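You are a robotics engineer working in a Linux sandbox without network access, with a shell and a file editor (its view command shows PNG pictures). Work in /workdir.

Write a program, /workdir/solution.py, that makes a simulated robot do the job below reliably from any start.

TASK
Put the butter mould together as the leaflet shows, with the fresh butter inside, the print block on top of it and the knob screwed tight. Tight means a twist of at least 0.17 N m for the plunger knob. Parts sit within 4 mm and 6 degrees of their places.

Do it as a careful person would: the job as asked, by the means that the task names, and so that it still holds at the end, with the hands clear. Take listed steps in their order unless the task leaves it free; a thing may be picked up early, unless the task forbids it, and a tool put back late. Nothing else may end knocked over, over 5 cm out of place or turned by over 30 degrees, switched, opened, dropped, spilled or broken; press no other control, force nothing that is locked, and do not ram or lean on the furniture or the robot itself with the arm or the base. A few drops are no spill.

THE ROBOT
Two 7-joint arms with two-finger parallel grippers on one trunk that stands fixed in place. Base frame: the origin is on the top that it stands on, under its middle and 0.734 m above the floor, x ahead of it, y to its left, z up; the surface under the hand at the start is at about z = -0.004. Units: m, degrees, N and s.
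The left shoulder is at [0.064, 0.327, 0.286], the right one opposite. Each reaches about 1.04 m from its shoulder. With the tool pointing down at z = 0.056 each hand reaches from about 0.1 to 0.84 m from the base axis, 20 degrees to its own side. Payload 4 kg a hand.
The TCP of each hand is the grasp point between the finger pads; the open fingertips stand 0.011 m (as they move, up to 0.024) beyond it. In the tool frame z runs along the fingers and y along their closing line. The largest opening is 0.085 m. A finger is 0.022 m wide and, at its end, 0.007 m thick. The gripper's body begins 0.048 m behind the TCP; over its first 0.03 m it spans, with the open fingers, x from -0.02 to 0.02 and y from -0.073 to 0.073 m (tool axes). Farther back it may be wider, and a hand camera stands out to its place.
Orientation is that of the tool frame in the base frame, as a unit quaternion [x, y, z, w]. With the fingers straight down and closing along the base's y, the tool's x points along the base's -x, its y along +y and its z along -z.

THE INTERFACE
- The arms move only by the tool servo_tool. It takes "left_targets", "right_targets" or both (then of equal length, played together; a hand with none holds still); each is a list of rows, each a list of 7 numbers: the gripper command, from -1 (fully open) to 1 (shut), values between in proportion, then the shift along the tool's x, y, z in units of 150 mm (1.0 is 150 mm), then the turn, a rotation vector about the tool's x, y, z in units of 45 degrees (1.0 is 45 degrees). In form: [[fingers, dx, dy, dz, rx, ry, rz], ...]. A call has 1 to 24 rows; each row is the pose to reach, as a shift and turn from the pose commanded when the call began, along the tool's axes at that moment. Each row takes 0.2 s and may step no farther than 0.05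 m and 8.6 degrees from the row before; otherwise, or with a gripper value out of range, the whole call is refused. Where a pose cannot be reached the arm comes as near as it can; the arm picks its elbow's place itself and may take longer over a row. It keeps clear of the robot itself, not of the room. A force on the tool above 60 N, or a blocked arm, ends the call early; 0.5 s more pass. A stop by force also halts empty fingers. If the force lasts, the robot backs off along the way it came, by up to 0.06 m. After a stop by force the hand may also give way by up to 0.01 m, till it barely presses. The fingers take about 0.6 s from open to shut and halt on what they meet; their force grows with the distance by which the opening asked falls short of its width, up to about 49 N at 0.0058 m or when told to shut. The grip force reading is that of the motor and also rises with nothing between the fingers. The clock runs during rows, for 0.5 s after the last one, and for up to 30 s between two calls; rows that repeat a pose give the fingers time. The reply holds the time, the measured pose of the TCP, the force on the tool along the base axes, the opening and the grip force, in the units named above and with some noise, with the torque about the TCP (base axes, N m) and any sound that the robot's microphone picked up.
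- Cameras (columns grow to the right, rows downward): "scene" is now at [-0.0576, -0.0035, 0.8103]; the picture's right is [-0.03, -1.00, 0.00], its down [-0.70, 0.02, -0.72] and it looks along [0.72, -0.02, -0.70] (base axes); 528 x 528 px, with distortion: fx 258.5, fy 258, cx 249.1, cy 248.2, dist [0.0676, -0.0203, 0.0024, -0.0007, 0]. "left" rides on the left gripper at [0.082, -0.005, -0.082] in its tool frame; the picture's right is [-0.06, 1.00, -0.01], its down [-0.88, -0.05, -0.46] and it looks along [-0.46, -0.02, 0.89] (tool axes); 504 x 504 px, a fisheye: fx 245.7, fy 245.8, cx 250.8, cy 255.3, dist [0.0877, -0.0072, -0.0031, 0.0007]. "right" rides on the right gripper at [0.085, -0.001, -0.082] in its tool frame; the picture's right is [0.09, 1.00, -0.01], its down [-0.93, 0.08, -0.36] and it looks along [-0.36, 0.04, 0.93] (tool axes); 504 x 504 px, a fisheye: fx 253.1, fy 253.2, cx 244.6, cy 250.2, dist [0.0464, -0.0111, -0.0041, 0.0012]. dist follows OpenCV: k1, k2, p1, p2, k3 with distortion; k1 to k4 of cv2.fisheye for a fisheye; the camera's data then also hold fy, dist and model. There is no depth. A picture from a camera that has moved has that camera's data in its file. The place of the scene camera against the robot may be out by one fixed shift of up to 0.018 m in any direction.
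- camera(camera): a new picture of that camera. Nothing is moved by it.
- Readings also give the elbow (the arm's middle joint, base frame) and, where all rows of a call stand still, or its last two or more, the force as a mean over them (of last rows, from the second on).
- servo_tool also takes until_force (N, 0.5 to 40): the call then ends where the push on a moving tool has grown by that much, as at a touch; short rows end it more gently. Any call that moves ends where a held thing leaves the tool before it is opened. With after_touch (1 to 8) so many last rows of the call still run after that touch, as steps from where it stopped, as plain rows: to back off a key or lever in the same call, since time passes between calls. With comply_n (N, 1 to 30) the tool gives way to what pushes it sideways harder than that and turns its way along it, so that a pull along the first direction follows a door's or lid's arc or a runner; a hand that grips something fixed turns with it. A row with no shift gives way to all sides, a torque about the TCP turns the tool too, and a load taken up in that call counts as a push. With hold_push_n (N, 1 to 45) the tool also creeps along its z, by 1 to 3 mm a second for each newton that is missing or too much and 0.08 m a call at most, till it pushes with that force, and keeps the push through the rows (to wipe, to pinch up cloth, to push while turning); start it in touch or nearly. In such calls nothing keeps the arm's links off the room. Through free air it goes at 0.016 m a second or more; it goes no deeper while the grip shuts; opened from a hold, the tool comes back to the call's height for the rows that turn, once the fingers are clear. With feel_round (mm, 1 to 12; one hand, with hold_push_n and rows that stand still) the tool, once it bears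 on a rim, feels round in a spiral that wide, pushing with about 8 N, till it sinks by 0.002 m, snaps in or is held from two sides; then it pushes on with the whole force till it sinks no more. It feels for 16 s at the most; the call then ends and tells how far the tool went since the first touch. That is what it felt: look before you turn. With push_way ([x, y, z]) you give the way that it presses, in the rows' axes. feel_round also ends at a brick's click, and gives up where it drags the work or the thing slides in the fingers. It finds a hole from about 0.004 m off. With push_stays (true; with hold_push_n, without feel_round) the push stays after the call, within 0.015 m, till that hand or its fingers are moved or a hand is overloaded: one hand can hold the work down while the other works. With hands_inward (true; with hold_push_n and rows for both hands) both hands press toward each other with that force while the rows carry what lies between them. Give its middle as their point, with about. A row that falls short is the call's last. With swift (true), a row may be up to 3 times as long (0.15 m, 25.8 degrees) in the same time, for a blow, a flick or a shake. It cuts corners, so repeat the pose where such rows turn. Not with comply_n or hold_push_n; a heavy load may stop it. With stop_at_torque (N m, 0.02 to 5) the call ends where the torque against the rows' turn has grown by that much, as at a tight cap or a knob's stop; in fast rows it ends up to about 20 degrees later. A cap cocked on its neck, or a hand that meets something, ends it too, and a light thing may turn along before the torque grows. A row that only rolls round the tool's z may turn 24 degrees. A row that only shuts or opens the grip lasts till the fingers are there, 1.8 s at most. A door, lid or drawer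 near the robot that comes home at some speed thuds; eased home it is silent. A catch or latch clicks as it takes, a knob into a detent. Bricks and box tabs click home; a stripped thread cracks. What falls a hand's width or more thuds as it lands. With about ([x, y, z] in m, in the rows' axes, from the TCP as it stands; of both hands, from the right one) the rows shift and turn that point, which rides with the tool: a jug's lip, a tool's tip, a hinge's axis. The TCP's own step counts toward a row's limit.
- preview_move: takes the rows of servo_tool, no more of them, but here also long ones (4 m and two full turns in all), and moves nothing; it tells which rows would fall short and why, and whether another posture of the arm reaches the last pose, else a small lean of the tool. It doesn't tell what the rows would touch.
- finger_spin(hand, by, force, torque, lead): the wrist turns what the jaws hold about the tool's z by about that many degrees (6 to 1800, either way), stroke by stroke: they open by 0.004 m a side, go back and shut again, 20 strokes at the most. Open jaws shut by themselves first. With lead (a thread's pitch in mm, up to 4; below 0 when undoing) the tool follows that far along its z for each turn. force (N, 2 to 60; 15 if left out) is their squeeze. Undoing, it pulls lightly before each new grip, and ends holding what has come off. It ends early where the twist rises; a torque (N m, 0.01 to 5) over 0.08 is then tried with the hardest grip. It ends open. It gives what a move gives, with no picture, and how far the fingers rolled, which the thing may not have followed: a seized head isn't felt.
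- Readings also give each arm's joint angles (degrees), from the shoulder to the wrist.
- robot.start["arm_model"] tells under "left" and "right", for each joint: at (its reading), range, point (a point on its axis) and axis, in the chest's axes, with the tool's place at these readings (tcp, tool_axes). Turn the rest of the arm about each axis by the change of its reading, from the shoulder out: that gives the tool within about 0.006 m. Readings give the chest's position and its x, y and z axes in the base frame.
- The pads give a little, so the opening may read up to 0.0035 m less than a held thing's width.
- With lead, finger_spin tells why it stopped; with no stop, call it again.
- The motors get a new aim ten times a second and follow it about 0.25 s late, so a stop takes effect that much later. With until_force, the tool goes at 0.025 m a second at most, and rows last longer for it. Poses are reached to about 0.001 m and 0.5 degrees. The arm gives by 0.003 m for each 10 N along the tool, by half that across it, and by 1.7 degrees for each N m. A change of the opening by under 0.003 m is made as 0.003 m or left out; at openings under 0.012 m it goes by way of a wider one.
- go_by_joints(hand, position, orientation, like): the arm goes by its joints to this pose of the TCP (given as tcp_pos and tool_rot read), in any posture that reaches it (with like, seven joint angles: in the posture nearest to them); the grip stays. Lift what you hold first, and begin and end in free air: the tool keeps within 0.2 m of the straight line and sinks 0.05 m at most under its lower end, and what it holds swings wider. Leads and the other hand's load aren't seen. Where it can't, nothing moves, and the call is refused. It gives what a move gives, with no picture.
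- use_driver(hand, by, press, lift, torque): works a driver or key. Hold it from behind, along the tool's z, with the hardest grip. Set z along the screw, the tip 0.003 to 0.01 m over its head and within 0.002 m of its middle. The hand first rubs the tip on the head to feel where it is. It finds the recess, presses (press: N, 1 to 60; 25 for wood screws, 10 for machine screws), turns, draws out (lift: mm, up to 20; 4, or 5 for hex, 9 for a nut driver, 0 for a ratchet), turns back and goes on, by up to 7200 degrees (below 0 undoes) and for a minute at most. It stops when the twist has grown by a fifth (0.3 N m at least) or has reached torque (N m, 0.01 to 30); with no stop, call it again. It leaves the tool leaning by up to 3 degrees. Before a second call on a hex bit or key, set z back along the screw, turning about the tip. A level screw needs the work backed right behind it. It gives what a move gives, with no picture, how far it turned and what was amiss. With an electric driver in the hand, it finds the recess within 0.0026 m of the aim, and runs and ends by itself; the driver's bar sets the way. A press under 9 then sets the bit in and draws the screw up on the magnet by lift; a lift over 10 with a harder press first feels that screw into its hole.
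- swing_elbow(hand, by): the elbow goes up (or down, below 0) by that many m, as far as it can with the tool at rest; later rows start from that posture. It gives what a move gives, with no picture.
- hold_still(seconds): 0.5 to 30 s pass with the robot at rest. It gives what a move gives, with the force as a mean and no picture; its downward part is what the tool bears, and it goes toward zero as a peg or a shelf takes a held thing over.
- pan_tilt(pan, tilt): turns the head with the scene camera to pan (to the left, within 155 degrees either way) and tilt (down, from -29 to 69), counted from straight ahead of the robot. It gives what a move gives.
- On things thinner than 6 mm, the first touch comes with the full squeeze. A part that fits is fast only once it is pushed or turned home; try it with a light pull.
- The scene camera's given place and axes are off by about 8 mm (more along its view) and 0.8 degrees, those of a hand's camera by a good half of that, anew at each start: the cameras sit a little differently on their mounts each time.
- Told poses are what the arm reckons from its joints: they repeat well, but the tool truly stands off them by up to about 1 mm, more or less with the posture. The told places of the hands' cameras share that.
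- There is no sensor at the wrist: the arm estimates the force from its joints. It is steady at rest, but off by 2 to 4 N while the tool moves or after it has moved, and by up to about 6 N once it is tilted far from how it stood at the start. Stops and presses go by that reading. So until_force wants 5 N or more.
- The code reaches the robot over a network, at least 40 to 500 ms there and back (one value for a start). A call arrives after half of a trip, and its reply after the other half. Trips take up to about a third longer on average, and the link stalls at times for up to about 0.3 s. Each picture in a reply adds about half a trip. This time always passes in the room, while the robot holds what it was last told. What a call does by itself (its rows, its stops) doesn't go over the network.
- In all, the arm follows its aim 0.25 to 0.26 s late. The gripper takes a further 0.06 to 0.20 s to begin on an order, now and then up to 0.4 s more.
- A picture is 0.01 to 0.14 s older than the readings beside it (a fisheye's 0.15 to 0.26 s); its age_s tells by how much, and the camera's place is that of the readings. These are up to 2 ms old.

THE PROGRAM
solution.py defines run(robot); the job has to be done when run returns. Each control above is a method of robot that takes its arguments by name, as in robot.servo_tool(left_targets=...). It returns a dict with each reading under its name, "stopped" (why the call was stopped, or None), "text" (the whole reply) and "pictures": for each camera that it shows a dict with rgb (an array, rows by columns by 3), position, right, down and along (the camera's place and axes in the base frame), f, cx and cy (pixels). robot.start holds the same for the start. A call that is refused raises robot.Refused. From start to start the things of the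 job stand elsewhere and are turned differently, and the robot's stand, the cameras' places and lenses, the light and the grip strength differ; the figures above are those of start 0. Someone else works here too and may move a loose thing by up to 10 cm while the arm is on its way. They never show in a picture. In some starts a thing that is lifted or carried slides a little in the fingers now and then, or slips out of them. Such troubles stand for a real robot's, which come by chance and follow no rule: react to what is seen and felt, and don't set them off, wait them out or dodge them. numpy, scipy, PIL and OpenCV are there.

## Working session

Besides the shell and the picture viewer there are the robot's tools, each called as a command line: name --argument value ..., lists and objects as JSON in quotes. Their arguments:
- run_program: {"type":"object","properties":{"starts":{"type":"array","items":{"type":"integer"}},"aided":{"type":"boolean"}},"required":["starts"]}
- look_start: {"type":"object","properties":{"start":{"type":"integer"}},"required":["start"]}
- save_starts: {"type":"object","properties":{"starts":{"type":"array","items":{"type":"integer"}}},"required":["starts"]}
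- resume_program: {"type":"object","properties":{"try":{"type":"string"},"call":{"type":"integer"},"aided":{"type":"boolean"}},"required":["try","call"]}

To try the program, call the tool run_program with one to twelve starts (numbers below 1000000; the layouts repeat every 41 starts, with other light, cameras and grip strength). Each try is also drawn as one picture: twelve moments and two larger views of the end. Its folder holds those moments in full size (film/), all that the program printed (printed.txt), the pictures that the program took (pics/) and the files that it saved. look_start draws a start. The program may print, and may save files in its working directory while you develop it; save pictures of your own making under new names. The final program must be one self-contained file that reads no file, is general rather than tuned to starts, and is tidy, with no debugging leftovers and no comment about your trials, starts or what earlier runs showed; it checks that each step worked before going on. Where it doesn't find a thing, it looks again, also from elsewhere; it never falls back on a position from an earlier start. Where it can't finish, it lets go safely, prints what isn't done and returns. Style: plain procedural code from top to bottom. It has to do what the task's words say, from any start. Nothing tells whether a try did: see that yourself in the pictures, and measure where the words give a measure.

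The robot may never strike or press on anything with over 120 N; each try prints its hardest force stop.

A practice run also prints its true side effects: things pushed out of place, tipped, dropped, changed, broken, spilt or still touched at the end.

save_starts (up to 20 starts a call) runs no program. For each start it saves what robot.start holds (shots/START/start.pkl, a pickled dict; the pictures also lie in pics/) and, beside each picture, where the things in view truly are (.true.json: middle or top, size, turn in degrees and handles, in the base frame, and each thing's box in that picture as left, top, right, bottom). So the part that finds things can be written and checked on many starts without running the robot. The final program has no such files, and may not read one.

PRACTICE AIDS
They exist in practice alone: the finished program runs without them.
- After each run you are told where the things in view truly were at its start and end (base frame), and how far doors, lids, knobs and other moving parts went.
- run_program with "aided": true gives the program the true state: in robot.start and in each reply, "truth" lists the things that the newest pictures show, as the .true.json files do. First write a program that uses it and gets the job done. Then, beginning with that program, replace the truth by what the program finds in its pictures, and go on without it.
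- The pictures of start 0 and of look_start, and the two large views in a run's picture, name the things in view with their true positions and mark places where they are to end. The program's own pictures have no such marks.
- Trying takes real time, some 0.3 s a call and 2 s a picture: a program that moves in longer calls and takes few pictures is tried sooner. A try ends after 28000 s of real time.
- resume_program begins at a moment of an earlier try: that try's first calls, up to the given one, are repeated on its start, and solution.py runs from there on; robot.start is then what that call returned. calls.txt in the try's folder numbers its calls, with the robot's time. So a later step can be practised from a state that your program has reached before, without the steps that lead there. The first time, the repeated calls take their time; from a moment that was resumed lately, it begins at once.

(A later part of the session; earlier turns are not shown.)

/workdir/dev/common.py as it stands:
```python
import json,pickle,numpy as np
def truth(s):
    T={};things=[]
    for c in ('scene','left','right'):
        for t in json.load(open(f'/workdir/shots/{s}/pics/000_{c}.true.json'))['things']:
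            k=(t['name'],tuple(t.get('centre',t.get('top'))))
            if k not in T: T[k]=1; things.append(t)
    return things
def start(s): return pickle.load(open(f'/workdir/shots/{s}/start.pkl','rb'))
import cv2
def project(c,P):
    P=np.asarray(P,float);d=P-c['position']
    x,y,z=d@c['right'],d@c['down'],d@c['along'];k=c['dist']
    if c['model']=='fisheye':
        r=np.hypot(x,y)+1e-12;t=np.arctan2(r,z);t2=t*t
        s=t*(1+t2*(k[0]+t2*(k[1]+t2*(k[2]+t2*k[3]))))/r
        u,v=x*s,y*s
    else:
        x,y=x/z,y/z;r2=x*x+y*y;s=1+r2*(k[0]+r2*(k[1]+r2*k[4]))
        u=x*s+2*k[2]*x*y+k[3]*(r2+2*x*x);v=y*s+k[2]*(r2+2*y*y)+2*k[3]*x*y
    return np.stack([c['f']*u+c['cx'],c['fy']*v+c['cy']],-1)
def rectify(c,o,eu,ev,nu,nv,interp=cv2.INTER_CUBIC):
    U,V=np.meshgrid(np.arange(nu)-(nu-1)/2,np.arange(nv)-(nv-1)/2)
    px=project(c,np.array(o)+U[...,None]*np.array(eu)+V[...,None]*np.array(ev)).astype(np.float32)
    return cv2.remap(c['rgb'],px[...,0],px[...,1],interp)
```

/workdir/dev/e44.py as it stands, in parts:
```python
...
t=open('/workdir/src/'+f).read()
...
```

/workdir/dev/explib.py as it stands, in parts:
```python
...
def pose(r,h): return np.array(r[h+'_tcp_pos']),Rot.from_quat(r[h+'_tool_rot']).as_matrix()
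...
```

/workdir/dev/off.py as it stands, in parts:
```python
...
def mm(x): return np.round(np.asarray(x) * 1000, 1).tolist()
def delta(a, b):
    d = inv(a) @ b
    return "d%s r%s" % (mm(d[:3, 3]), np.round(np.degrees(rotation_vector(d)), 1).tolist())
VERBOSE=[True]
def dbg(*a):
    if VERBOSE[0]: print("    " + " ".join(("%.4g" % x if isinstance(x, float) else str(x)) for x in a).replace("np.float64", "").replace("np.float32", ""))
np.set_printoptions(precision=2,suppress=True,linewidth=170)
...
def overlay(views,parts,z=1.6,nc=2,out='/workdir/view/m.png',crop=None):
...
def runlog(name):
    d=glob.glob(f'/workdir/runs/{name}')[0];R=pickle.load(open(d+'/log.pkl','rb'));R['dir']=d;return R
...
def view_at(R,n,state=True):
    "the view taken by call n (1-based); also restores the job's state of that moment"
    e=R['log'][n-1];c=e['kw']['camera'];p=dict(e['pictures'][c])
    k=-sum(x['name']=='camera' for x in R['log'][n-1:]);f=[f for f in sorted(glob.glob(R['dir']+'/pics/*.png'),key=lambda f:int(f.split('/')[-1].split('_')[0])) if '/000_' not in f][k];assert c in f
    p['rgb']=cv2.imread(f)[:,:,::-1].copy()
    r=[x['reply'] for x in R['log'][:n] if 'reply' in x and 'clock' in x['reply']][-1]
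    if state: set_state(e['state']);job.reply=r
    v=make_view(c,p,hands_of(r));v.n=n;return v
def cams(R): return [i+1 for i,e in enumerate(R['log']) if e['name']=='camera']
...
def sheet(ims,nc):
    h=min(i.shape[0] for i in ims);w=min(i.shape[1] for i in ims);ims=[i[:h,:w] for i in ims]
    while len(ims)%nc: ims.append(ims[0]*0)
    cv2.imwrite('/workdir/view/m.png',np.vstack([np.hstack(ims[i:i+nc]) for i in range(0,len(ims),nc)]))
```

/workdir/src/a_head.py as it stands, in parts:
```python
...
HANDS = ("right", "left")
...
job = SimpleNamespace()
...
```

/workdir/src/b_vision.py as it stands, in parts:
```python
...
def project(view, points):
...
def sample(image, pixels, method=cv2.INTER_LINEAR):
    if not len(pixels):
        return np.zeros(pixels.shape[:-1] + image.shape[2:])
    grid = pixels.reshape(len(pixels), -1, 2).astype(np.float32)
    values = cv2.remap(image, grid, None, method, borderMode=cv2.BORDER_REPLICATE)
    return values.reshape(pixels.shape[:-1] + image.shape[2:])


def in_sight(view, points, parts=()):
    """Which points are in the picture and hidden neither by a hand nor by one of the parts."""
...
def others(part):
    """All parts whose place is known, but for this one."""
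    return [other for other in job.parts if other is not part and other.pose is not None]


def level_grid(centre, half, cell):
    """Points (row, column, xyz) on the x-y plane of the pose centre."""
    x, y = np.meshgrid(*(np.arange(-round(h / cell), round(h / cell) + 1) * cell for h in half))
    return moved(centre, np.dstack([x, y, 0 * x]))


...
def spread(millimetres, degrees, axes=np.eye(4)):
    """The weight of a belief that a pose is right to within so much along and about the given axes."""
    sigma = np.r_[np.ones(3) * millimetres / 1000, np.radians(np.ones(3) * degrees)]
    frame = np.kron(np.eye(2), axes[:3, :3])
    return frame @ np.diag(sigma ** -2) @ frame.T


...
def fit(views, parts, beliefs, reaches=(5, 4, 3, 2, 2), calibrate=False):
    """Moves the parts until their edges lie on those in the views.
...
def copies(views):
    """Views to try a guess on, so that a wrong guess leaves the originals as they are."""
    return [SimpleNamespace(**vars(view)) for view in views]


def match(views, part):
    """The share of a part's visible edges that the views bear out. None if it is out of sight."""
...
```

```bash
cd /workdir/dev && cat > t42.py <<'EOF'
"convergence of the calibration"
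from off import *
import copy
VERBOSE[0]=False
for d in sorted(glob.glob('/workdir/runs/'+sys.argv[1])):
    name=d.split('/')[-1];R=runlog(name);C=cams(R);T=[t for t in R['start']['truth'] if 'base' in t['name']][0]
    pre=[c for c in C if not R['log'][c-1]['state']['surveyed']][-16:]
    V=[view_at(R,c) for c in pre]
    err=lambda: str(mm(job.base.pose[:3,3]-(*T['centre'][:2],T['foot_top_z'][0])))+'%.2f'%match(V,job.base)
    o=[err()];M=[]
    fit(V,[job.base],[spread(10,(.3,.3,3))],(12,12,8,6,4,3),calibrate=True);o.append(err());M.append(job.mount)
    for i in range(3):
        fit(V,[job.base],[spread(10,(.3,.3,3))],(8,6,4,3),calibrate=True);o.append(err());M.append(job.mount)
    print(name,*o,[round(max(norm((m[h]-M[-1][h])[:,3]) for h in HANDS)*1000,1) for m in M[:-1]],flush=True)
EOF
(OMP_NUM_THREADS=1 python3 t42.py '031_*' > /tmp/a.txt &) ; OMP_NUM_THREADS=1 python3 t42.py '03[26]_*' | sed 's/np.float64//g'; sed 's/np.float64//g' /tmp/a.txt
```

```text
032_start41 [0.0, 1.5, -1.0]0.29 [-0.4, 0.1, -0.7]0.95 [-0.4, 0.1, -0.1]0.95 [-0.4, 0.1, -0.0]0.95 [-0.4, 0.1, -0.0]0.95 [(0.7), (0.1), (0.0)]
032_start42 [-1.4, 4.5, 4.0]0.20 [-0.4, -0.0, 1.3]0.95 [-0.3, -0.0, 1.5]0.95 [-0.3, -0.0, 1.5]0.95 [-0.3, -0.0, 1.5]0.95 [(0.3), (0.0), (0.0)]
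032_start43 [1.2, -0.3, 3.0]0.37 [1.2, -0.6, 2.6]0.95 [1.2, -0.6, 3.0]0.95 [1.2, -0.6, 3.1]0.95 [1.2, -0.6, 3.1]0.95 [(0.5), (0.1), (0.0)]
032_start44 [2.4, -0.4, -4.0]0.32 [0.5, 0.5, 0.1]0.96 [0.5, 0.4, 0.5]0.96 [0.5, 0.4, 0.5]0.96 [0.5, 0.4, 0.5]0.96 [(0.4), (0.0), (0.0)]
032_start46 [0.7, -0.8, 2.0]0.17 [-0.2, 0.0, -0.1]0.94 [-0.2, 0.0, 0.0]0.94 [-0.2, 0.0, 0.0]0.94 [-0.2, 0.0, 0.0]0.94 [(0.2), (0.0), (0.0)]
032_start48 [0.7, -2.2, -1.0]0.26 [-0.4, -0.2, 0.2]0.96 [-0.4, -0.3, 0.3]0.96 [-0.4, -0.3, 0.3]0.96 [-0.4, -0.2, 0.3]0.96 [(0.2), (0.0), (0.0)]
032_start49 [2.9, 1.5, -3.0]0.28 [-0.1, 0.5, 0.6]0.95 [-0.2, 0.5, 0.3]0.95 [-0.2, 0.5, 0.3]0.95 [-0.2, 0.5, 0.3]0.95 [(0.3), (0.0), (0.0)]
032_start52 [-5.4, 0.8, 3.0]0.19 [-0.8, 1.0, 2.1]0.88 [-0.8, 1.0, 1.9]0.88 [-0.8, 1.0, 1.9]0.88 [-0.8, 1.0, 1.9]0.88 [(0.2), (0.0), (0.0)]
032_start53 [-1.9, -0.7, -2.0]0.34 [-0.3, -0.6, -0.3]0.91 [-0.3, -0.6, -0.3]0.91 [-0.3, -0.6, -0.4]0.91 [-0.3, -0.6, -0.4]0.91 [(0.1), (0.1), (0.0)]
032_start56 [1.3, 1.0, -4.0]0.19 [-0.4, 0.4, -0.0]0.94 [-0.3, 0.4, 0.7]0.94 [-0.3, 0.4, 0.8]0.94 [-0.3, 0.4, 0.8]0.94 [(0.9), (0.1), (0.0)]
032_start57 [3.2, 0.7, 1.0]0.31 [0.7, 0.6, 0.7]0.94 [0.7, 0.6, 0.8]0.94 [0.7, 0.6, 0.9]0.94 [0.7, 0.6, 0.9]0.94 [(0.2), (0.1), (0.0)]
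032_start64 [2.8, 3.3, -2.0]0.20 [-0.4, -0.4, -0.2]0.94 [-0.4, -0.4, 0.3]0.94 [-0.4, -0.4, 0.4]0.94 [-0.4, -0.4, 0.4]0.94 [(0.6), (0.1), (0.0)]
036_start41 [0.0, 1.5, -1.0]0.28 [-0.4, 0.2, -0.6]0.95 [-0.4, 0.2, -0.0]0.95 [-0.4, 0.2, 0.0]0.95 [-0.4, 0.2, 0.0]0.95 [(0.7), (0.1), (0.0)]
036_start42 [-1.4, 4.5, 4.0]0.20 [-0.3, 0.0, 1.3]0.95 [-0.3, 0.0, 1.5]0.95 [-0.3, 0.0, 1.5]0.95 [-0.3, 0.0, 1.5]0.95 [(0.3), (0.0), (0.0)]
036_start43 [1.2, -0.3, 3.0]0.37 [1.2, -0.6, 2.4]0.95 [1.2, -0.5, 2.9]0.95 [1.2, -0.5, 2.9]0.95 [1.2, -0.5, 2.9]0.95 [(0.5), (0.1), (0.0)]
036_start46 [0.7, -0.8, 2.0]0.16 [-0.2, 0.1, -0.0]0.94 [-0.2, 0.1, 0.1]0.95 [-0.2, 0.0, 0.2]0.94 [-0.2, 0.0, 0.2]0.94 [(0.2), (0.0), (0.0)]
036_start52 [-2.5, -1.9, 3.0]0.23 [0.5, -0.2, 0.6]0.95 [0.5, -0.1, 0.2]0.95 [0.5, -0.1, 0.2]0.95 [0.5, -0.1, 0.2]0.95 [(0.4), (0.0), (0.0)]
036_start53 [-1.9, -0.7, -2.0]0.33 [-0.4, -0.7, -0.1]0.92 [-0.4, -0.7, -0.0]0.92 [-0.4, -0.7, -0.0]0.92 [-0.4, -0.7, -0.0]0.92 [(0.1), (0.0), (0.0)]
036_start71 [-7.5, 0.5, 3.0]0.21 [-0.8, -1.0, 1.4]0.90 [-0.5, -1.1, 1.3]0.93 [-0.5, -1.1, 1.3]0.93 [-0.5, -1.1, 1.3]0.93 [(0.5), (0.0), (0.0)]
036_start77 [-0.4, 1.0, -1.0]0.30 [0.8, -0.5, 2.8]0.93 [0.8, -0.5, 2.8]0.93 [0.8, -0.5, 2.8]0.93 [0.8, -0.5, 2.8]0.93 [(0.1), (0.0), (0.0)]
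031_start63 [3.9, 1.1, -0.0]0.26 [-0.2, -0.3, 0.1]0.93 [-0.2, -0.4, -0.3]0.92 [-0.2, -0.4, -0.3]0.92 [-0.2, -0.4, -0.4]0.92 [(0.4), (0.0), (0.0)]
031_start64 [2.8, 3.3, -2.0]0.20 [-0.4, -0.4, 0.1]0.94 [-0.3, -0.4, 0.5]0.94 [-0.3, -0.4, 0.6]0.94 [-0.3, -0.4, 0.6]0.94 [(0.6), (0.1), (0.0)]
031_start65 [2.8, 4.1, -3.0]0.25 [-0.4, 0.3, 0.0]0.94 [-0.4, 0.4, 0.0]0.94 [-0.4, 0.4, 0.0]0.94 [-0.4, 0.4, 0.0]0.94 [(0.1), (0.0), (0.0)]
031_start66 [2.7, -1.4, -0.0]0.26 [-0.2, 0.2, 0.3]0.97 [-0.2, 0.1, 0.9]0.97 [-0.2, 0.1, 0.9]0.97 [-0.2, 0.1, 1.0]0.97 [(0.7), (0.1), (0.0)]
031_start70 [-2.0, 1.3, 2.0]0.28 [-0.0, 0.3, 0.4]0.96 [-0.0, 0.3, 0.4]0.96 [-0.0, 0.3, 0.4]0.96 [-0.0, 0.3, 0.4]0.96 [(0.1), (0.0), (0.0)]
031_start71 [-7.5, 0.5, 3.0]0.21 [-0.9, -0.7, 3.6]0.90 [-0.8, -0.7, 4.6]0.89 [-0.9, -0.7, 4.8]0.89 [-0.9, -0.7, 4.9]0.89 [(1.3), (0.4), (0.0)]
031_start72 [-0.9, 2.6, -0.0]0.29 [-0.4, 0.0, 1.1]0.96 [-0.5, 0.0, 0.7]0.96 [-0.5, 0.0, 0.7]0.96 [-0.5, 0.0, 0.7]0.96 [(0.5), (0.1), (0.0)]
031_start73 [2.5, 0.1, 5.0]0.11 [0.1, 0.1, 1.1]0.93 [0.1, 0.1, 1.0]0.93 [0.1, 0.1, 1.0]0.93 [0.1, 0.1, 0.9]0.93 [(0.2), (0.0), (0.0)]
031_start74 [-0.2, 1.0, 1.0]0.21 [0.1, -0.4, 0.3]0.94 [0.1, -0.4, 0.3]0.94 [0.1, -0.4, 0.3]0.94 [0.1, -0.4, 0.3]0.94 [(0.1), (0.0), (0.0)]
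031_start76 [4.4, -0.3, 5.0]0.25 [-0.1, 0.0, -0.3]0.95 [-0.1, -0.0, -0.3]0.95 [-0.1, -0.0, -0.3]0.95 [-0.1, -0.0, -0.4]0.95 [(0.1), (0.0), (0.0)]
031_start77 [-0.4, 1.0, -1.0]0.30 [0.6, -0.4, 1.9]0.94 [0.7, -0.4, 2.2]0.94 [0.7, -0.5, 2.7]0.94 [0.7, -0.5, 2.8]0.94 [(0.9), (0.6), (0.1)]
031_start78 [0.6, -3.4, 1.0]0.21 [0.0, -0.1, 0.8]0.96 [0.0, -0.1, 0.7]0.96 [0.0, -0.1, 0.7]0.96 [0.0, -0.1, 0.7]0.96 [(0.1), (0.0), (0.0)]
```

```bash
cd /workdir/dev && cat > t43.py <<'EOF'
from off import *
VERBOSE[0]=False
for name in sys.argv[1:]:
    R=runlog(name);C=cams(R);T=[t for t in R['start']['truth'] if 'base' in t['name']][0]
    pre=[c for c in C if not R['log'][c-1]['state']['surveyed']][-16:]
    V=[view_at(R,c) for c in pre]
    def show(): print(mm(job.base.pose[:3,3]-(*T['centre'][:2],T['foot_top_z'][0])),' '.join(v.name[0]+'%.2f'%(match([v],job.base) or 0) for v in V),[delta(np.eye(4),job.mount[h]) for h in HANDS],'%.3f'%job.scale)
    print(name)
    for i in range(3): fit(V,[job.base],[spread(10,(.3,.3,3))],(12,12,8,6,4,3),calibrate=True);show()
EOF
python3 t43.py 031_start71 036_start71 032_start52 036_start52 036_start77 032_start53
```

```text
031_start71
[-0.9, -0.7, 3.6] r0.99 r0.99 r0.92 r0.92 l0.95 l0.92 l0.87 l0.89 l0.95 l0.88 l0.92 l1.00 r0.33 r0.99 r1.00 r0.99 ['d[2.7, 8.8, -8.1] r[-0.2, -0.2, 0.2]', 'd[2.3, 5.0, -0.4] r[-0.1, 0.1, 0.2]'] 0.998
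[-0.5, -1.1, 1.5] r0.98 r0.99 r0.98 r0.91 l0.94 l0.91 l0.86 l0.87 l0.95 l0.87 l0.91 l1.00 r0.97 r0.99 r1.00 r0.99 ['d[2.9, 8.3, -5.5] r[-0.2, -0.2, 0.2]', 'd[2.4, 4.0, 1.3] r[-0.1, 0.1, 0.2]'] 0.998
[-0.5, -1.1, 1.3] r0.98 r0.99 r0.98 r0.91 l0.94 l0.91 l0.86 l0.87 l0.95 l0.87 l0.91 l1.00 r0.96 r0.99 r1.00 r0.99 ['d[2.9, 8.2, -5.3] r[-0.2, -0.2, 0.2]', 'd[2.4, 3.9, 1.5] r[-0.1, 0.1, 0.2]'] 0.998
036_start71
[-0.8, -1.0, 1.4] r0.98 r0.99 r0.92 r0.91 l0.92 l0.89 l0.88 l0.88 l0.96 l0.77 l0.90 l1.00 r0.51 r0.99 r0.99 r0.99 ['d[2.7, 8.3, -5.8] r[-0.2, -0.2, 0.2]', 'd[2.4, 4.0, 1.6] r[-0.0, 0.1, 0.2]'] 0.997
[-0.5, -1.1, 1.3] r0.98 r0.99 r0.92 r0.91 l0.92 l0.89 l0.88 l0.88 l0.96 l0.77 l0.91 l1.00 r0.98 r0.99 r0.99 r0.99 ['d[2.8, 8.2, -5.3] r[-0.2, -0.2, 0.3]', 'd[2.4, 3.9, 1.6] r[-0.1, 0.1, 0.2]'] 0.998
[-0.5, -1.1, 1.3] r0.98 r0.99 r0.92 r0.91 l0.92 l0.89 l0.88 l0.88 l0.95 l0.77 l0.91 l1.00 r0.98 r0.99 r0.99 r0.99 ['d[2.8, 8.2, -5.3] r[-0.2, -0.2, 0.3]', 'd[2.4, 3.9, 1.6] r[-0.1, 0.1, 0.2]'] 0.998
032_start52
[-0.8, 1.0, 2.1] r0.90 r0.99 r0.99 r0.99 l0.88 l0.96 l0.89 l0.85 l0.97 l0.98 l0.91 l0.99 r0.46 r0.99 r0.98 r0.46 ['d[4.7, 3.5, 4.1] r[-0.3, 0.3, 0.1]', 'd[1.6, 0.9, 2.2] r[0.1, 0.2, -0.2]'] 0.940
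[0.1, 0.1, 3.1] r0.92 r0.99 r0.99 r0.99 l0.90 l0.96 l0.90 l0.88 l0.97 l0.98 l0.92 l0.99 r0.40 r0.99 r0.99 r0.99 ['d[6.9, 4.7, 4.7] r[-0.2, 0.2, 0.1]', 'd[1.5, 1.6, 2.2] r[0.1, 0.2, -0.2]'] 0.936
[0.5, -0.2, 0.7] r0.91 r0.99 r0.99 r0.99 l0.88 l0.96 l0.89 l0.86 l0.97 l0.98 l0.91 l0.99 r0.98 r0.99 r0.99 r0.99 ['d[6.6, 3.8, 7.2] r[-0.3, 0.2, 0.1]', 'd[1.4, 0.2, 4.1] r[0.0, 0.3, -0.2]'] 0.938
036_start52
[0.5, -0.2, 0.6] r0.90 r0.99 r0.99 r0.99 l0.89 l0.97 l0.90 l0.84 l0.98 l0.96 l0.88 l0.99 r0.96 r0.99 r0.99 r0.99 ['d[6.4, 3.8, 7.2] r[-0.3, 0.2, 0.1]', 'd[1.7, 0.2, 4.0] r[0.1, 0.2, -0.2]'] 0.938
[0.5, -0.1, 0.2] r0.90 r0.99 r0.99 r0.99 l0.89 l0.97 l0.90 l0.84 l0.98 l0.96 l0.88 l0.99 r0.96 r0.99 r0.99 r0.99 ['d[6.4, 3.6, 7.6] r[-0.3, 0.2, 0.1]', 'd[1.7, 0.0, 4.4] r[0.1, 0.2, -0.2]'] 0.938
[0.5, -0.1, 0.2] r0.90 r0.99 r0.99 r0.99 l0.89 l0.97 l0.90 l0.84 l0.98 l0.96 l0.88 l0.99 r0.96 r0.99 r0.99 r0.99 ['d[6.4, 3.6, 7.6] r[-0.3, 0.2, 0.1]', 'd[1.7, 0.0, 4.4] r[0.1, 0.2, -0.2]'] 0.938
036_start77
[0.8, -0.5, 2.8] r0.99 r0.98 r1.00 r1.00 l0.95 l0.93 l0.93 l0.94 l0.50 l0.95 l0.98 l0.98 r0.93 r0.99 r0.98 r1.00 ['d[0.9, 2.9, 4.7] r[0.2, 0.1, -0.1]', 'd[2.9, 0.6, -2.5] r[0.0, -0.2, -0.4]'] 0.995
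[0.8, -0.5, 2.8] r0.99 r0.98 r1.00 r1.00 l0.95 l0.93 l0.93 l0.94 l0.50 l0.95 l0.98 l0.98 r0.93 r0.99 r0.98 r1.00 ['d[0.9, 2.9, 4.7] r[0.2, 0.2, -0.1]', 'd[2.9, 0.7, -2.5] r[0.0, -0.2, -0.4]'] 0.995
[0.8, -0.5, 2.8] r0.99 r0.98 r1.00 r1.00 l0.95 l0.93 l0.93 l0.94 l0.50 l0.95 l0.98 l0.98 r0.93 r0.99 r0.98 r1.00 ['d[0.9, 2.9, 4.7] r[0.2, 0.2, -0.1]', 'd[2.9, 0.6, -2.5] r[0.0, -0.2, -0.4]'] 0.995
032_start53
[-0.3, -0.6, -0.3] r0.91 r0.98 r0.91 r0.92 l0.95 l0.92 l0.98 l0.92 l0.99 l0.99 l0.99 l0.29 r0.98 r0.97 r0.98 r0.97 ['d[-1.7, -1.9, -3.4] r[-0.5, 0.3, -0.1]', 'd[0.1, -1.4, 2.0] r[0.1, -0.6, 0.0]'] 0.970
[-0.3, -0.6, -0.3] r0.91 r0.98 r0.91 r0.92 l0.95 l0.92 l0.98 l0.92 l0.99 l0.99 l0.99 l0.29 r0.98 r0.97 r0.98 r0.97 ['d[-1.7, -1.9, -3.4] r[-0.5, 0.3, -0.1]', 'd[0.2, -1.4, 1.9] r[0.1, -0.6, 0.0]'] 0.970
[-0.3, -0.6, -0.3] r0.91 r0.98 r0.91 r0.92 l0.95 l0.92 l0.98 l0.92 l0.99 l0.99 l0.99 l0.29 r0.98 r0.97 r0.98 r0.97 ['d[-1.7, -1.9, -3.5] r[-0.5, 0.3, -0.1]', 'd[0.1, -1.4, 1.9] r[0.1, -0.6, 0.0]'] 0.970
```

```bash
cd /workdir/dev && cat > t43.py <<'EOF'
from off import *
VERBOSE[0]=False
for d in sorted(glob.glob('/workdir/runs/'+sys.argv[1])):
    name=d.split('/')[-1];R=runlog(name);C=cams(R);T=[t for t in R['start']['truth'] if 'base' in t['name']][0]
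    pre=[c for c in C if not R['log'][c-1]['state']['surveyed']][-16:]
    V=[view_at(R,c) for c in pre];o=[]
    for reach in (12,12,8,6):
        W=copies(V);fit(W,[job.base],[spread(10,(.3,.3,3))],(reach,6,4),calibrate=True);o.append('%.2f'%min(match([v],job.base) or 1 for v in W))
    print(name,*o,mm(job.base.pose[:3,3]-(*T['centre'][:2],T['foot_top_z'][0])),end=' | ',flush=True)
EOF
(OMP_NUM_THREADS=1 python3 t43.py '03[01]_*' > /tmp/a.txt &) ; OMP_NUM_THREADS=1 python3 t43.py '03[26]_*' ; sleep 10; cat /tmp/a.txt
```

```text
032_start41 0.68 0.13 0.27 0.30 [-0.3, 0.1, 0.0] | 032_start42 0.78 0.72 0.72 0.71 [-0.3, -0.0, 1.5] | 032_start43 0.89 0.88 0.89 0.89 [1.2, -0.6, 3.1] | 032_start44 0.92 0.92 0.92 0.92 [0.5, 0.4, 0.5] | 032_start46 0.84 0.88 0.88 0.88 [-0.2, 0.0, 0.1] | 032_start48 0.84 0.91 0.91 0.91 [-0.4, -0.2, 0.3] | 032_start49 0.77 0.68 0.67 0.66 [-0.2, 0.5, 0.3] | 032_start52 0.46 0.86 0.86 0.86 [0.4, -0.2, 0.4] | 032_start53 0.31 0.45 0.47 0.48 [-0.4, -0.5, -1.1] | 032_start56 0.80 0.80 0.80 0.80 [-0.3, 0.3, 0.9] | 032_start57 0.84 0.86 0.86 0.86 [0.7, 0.5, 1.0] | 032_start64 0.48 0.90 0.90 0.90 [-0.4, -0.4, 0.4] | 036_start41 0.71 0.16 0.26 0.24 [-0.4, 0.2, 0.0] | 036_start42 0.75 0.68 0.67 0.66 [-0.3, 0.0, 1.5] | 036_start43 0.88 0.88 0.88 0.88 [1.2, -0.5, 2.9] | 036_start46 0.85 0.88 0.89 0.89 [-0.2, 0.0, 0.2] | 036_start52 0.36 0.84 0.84 0.84 [0.5, -0.1, 0.2] | 036_start53 0.37 0.50 0.54 0.61 [-0.5, -0.5, -1.2] | 036_start71 0.27 0.75 0.81 0.80 [-0.5, -1.1, 1.3] | 036_start77 0.49 0.41 0.40 0.40 [0.7, -0.5, 2.5] | 030_start10 0.87 0.87 0.87 0.87 [0.2, 0.7, 1.0] | 030_start13 0.83 0.82 0.82 0.82 [0.2, -0.4, -0.2] | 030_start14 0.25 0.30 0.35 0.34 [-0.2, 0.0, -0.1] | 030_start18 0.79 0.79 0.79 0.79 [0.1, -0.6, 1.1] | 030_start21 0.91 0.92 0.92 0.92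 [-0.3, -1.1, 1.0] | 030_start34 0.90 0.90 0.90 0.90 [-0.5, 0.1, 0.7] | 030_start4 0.62 0.45 0.42 0.39 [-0.6, 0.5, -1.1] | 030_start5 0.90 0.90 0.90 0.90 [0.0, 0.0, -0.4] | 030_start6 0.83 0.84 0.84 0.84 [-0.4, -1.1, 1.0] | 030_start9 0.87 0.87 0.87 0.87 [0.2, 0.3, 0.4] | 031_start63 0.79 0.75 0.70 0.70 [-0.2, -0.4, -0.4] | 031_start64 0.47 0.89 0.89 0.89 [-0.3, -0.4, 0.6] | 031_start65 0.44 0.89 0.88 0.89 [-0.4, 0.4, 0.1] | 031_start66 0.91 0.91 0.91 0.91 [-0.2, 0.1, 1.0] | 031_start70 0.83 0.82 0.82 0.81 [-0.0, 0.3, 0.4] | 031_start71 0.27 0.79 0.84 0.81 [-0.5, -1.1, 1.2] | 031_start72 0.83 0.85 0.83 0.83 [-0.5, 0.0, 0.7] | 031_start73 0.73 0.87 0.88 0.88 [0.1, 0.1, 0.9] | 031_start74 0.83 0.83 0.83 0.83 [0.1, -0.4, 0.3] | 031_start76 0.44 0.88 0.88 0.88 [-0.1, -0.0, -0.3] | 031_start77 0.53 0.52 0.51 0.52 [0.6, -0.3, 1.2] | 031_start78 0.87 0.88 0.87 0.87 [0.0, -0.1, 0.7] | 
```

```bash
cd /workdir/dev && cat > t44.py <<'EOF'
from off import *
VERBOSE[0]=False
ims=[]
for name in sys.argv[1:]:
    R=runlog(name);C=cams(R)
    pre=[c for c in C if not R['log'][c-1]['state']['surveyed']][-16:]
    V=[view_at(R,c) for c in pre];o=[]
    for reach in (12,12,8):
        W=copies(V);fit(W,[job.base],[spread(10,(.3,.3,3))],(reach,6,4),calibrate=True)
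    v=min(W,key=lambda v:match([v],job.base) or 1);print(name,W.index(v) if 0 else v.n,match([v],job.base),v.black,delta(np.eye(4),v.slip),[int(w.black[1]) if w.black is not None else None for w in W])
    ims.append(overlay([v],[job.base],.9,1,None))
sheet(ims,3)
EOF
python3 t44.py 032_start41 032_start53 036_start77 030_start14 030_start4 032_start49
```

```text
032_start41 37 0.2702686659732918 [98.9  87.98 74.99] d[-0.0, 0.0, -0.4] r[0.1, 0.0, -0.0] [81, 84, 74, 79, 70, 77, 78, 66, 87, 72, 70, 72, 77, 85, 81, 70]
032_start53 46 0.4741181894622855 [126.71 117.22 106.04] d[-0.6, 0.0, -0.1] r[0.2, 0.0, -0.1] [66, 83, 77, 72, 90, 81, 83, 82, 87, 78, 73, 117, 75, 79, 89, 67]
036_start77 37 0.4019285600093432 [102.33  98.35  89.78] d[0.5, -1.0, -1.3] r[0.1, 0.0, -0.0] [94, 96, 86, 86, 74, 89, 84, 79, 98, 83, 82, 75, 84, 67, 101, 97]
030_start14 37 0.34595652945895944 [ 96.1  101.11  85.52] d[-0.3, 0.1, 0.2] r[-0.0, 0.0, -0.0] [75, 71, 73, 67, 75, 82, 81, 77, 101, 86, 70, 70, 65, 70, 80, 66]
030_start4 40 0.41882366176965297 [105.81  92.78  82.76] d[-0.2, 0.0, 0.0] r[-0.0, 0.0, -0.0] [101, 93, 87, 87, 78, 89, 83, 76, 68, 92, 78, 81, 88, 91, 87, 93]
032_start49 40 0.6654146746948625 [88.   88.57 75.97] d[0.0, -0.2, -0.3] r[0.0, 0.1, -0.0] [76, 79, 76, 68, 73, 79, 75, 71, 68, 88, 74, 68, 70, 79, 78, 82]
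```

View /workdir/view/m.png

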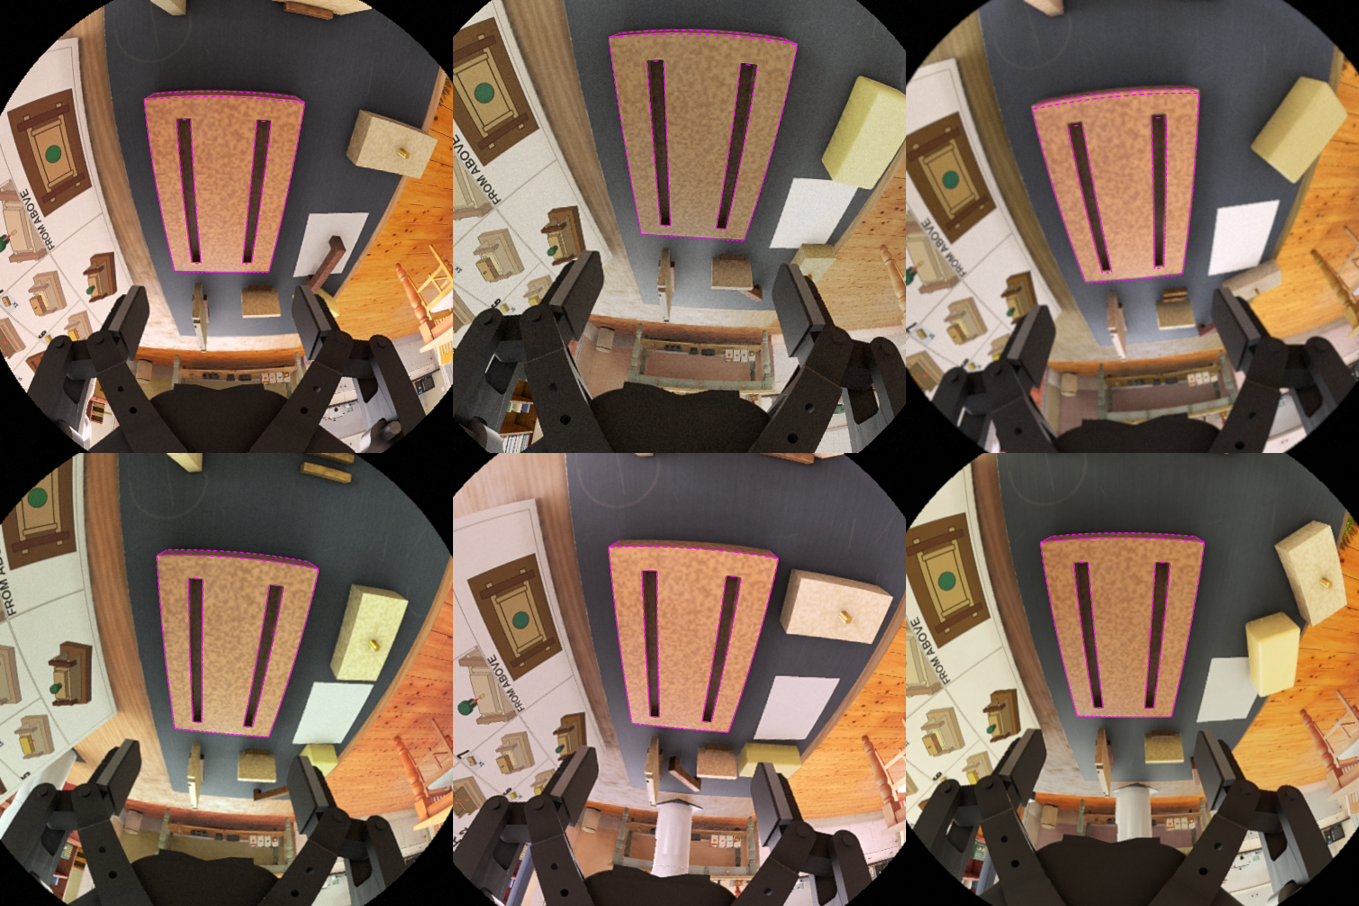

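```bash
cd /workdir/dev && cat > t45.py <<'EOF'
from off import *
VERBOSE[0]=False
D=[]
for d in sorted(glob.glob('/workdir/runs/'+sys.argv[1])):
    name=d.split('/')[-1];R=runlog(name);C=cams(R)
    for c in C[3::2]:
        v=view_at(R,c)
        if job.board.pose is None: continue
        points = level_grid(job.board.pose, (0.38, 0.14), 0.02).reshape(-1, 3)
        points = points[in_sight(v, points, others(None))]
        if len(points)<=20: continue
        col=sample(v.image, project(v, points));a=np.median(col,0)
        b=np.median(col[col[:,0]<=1.8*np.percentile(col[:,0],25)],0)
        r=np.log((a+10)/(b+10));D.append((job.surveyed,r[1],r[0]-r[1],r[1]-r[2],len(points)))
        if job.surveyed and abs(r[0]-r[2])>.1: print(name,c,a,b,len(points))
D=np.array(D)
for s in(0,1): print(s,(D[:,0]==s).sum(),np.percentile(D[D[:,0]==s][:,1:],(1,10,50,90,97,99,100),axis=0).T)
EOF
python3 t45.py '03[12]_*'
```

```text
0 192 [[  0.03   0.04   0.07   0.11   0.19   0.23   0.31]
 [ -0.03  -0.02  -0.     0.01   0.03   0.05   0.06]
 [ -0.02  -0.01   0.02   0.05   0.09   0.12   0.12]
 [196.1  238.2  326.   538.4  550.54 557.09 559.  ]]
1 1214 [[  0.     0.     0.02   0.06   0.12   0.17   0.31]
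 [ -0.02  -0.01  -0.     0.01   0.02   0.03   0.08]
 [ -0.02  -0.01  -0.     0.01   0.01   0.02   0.06]
 [ 92.13 141.3  258.   380.   413.   449.87 461.  ]]
```

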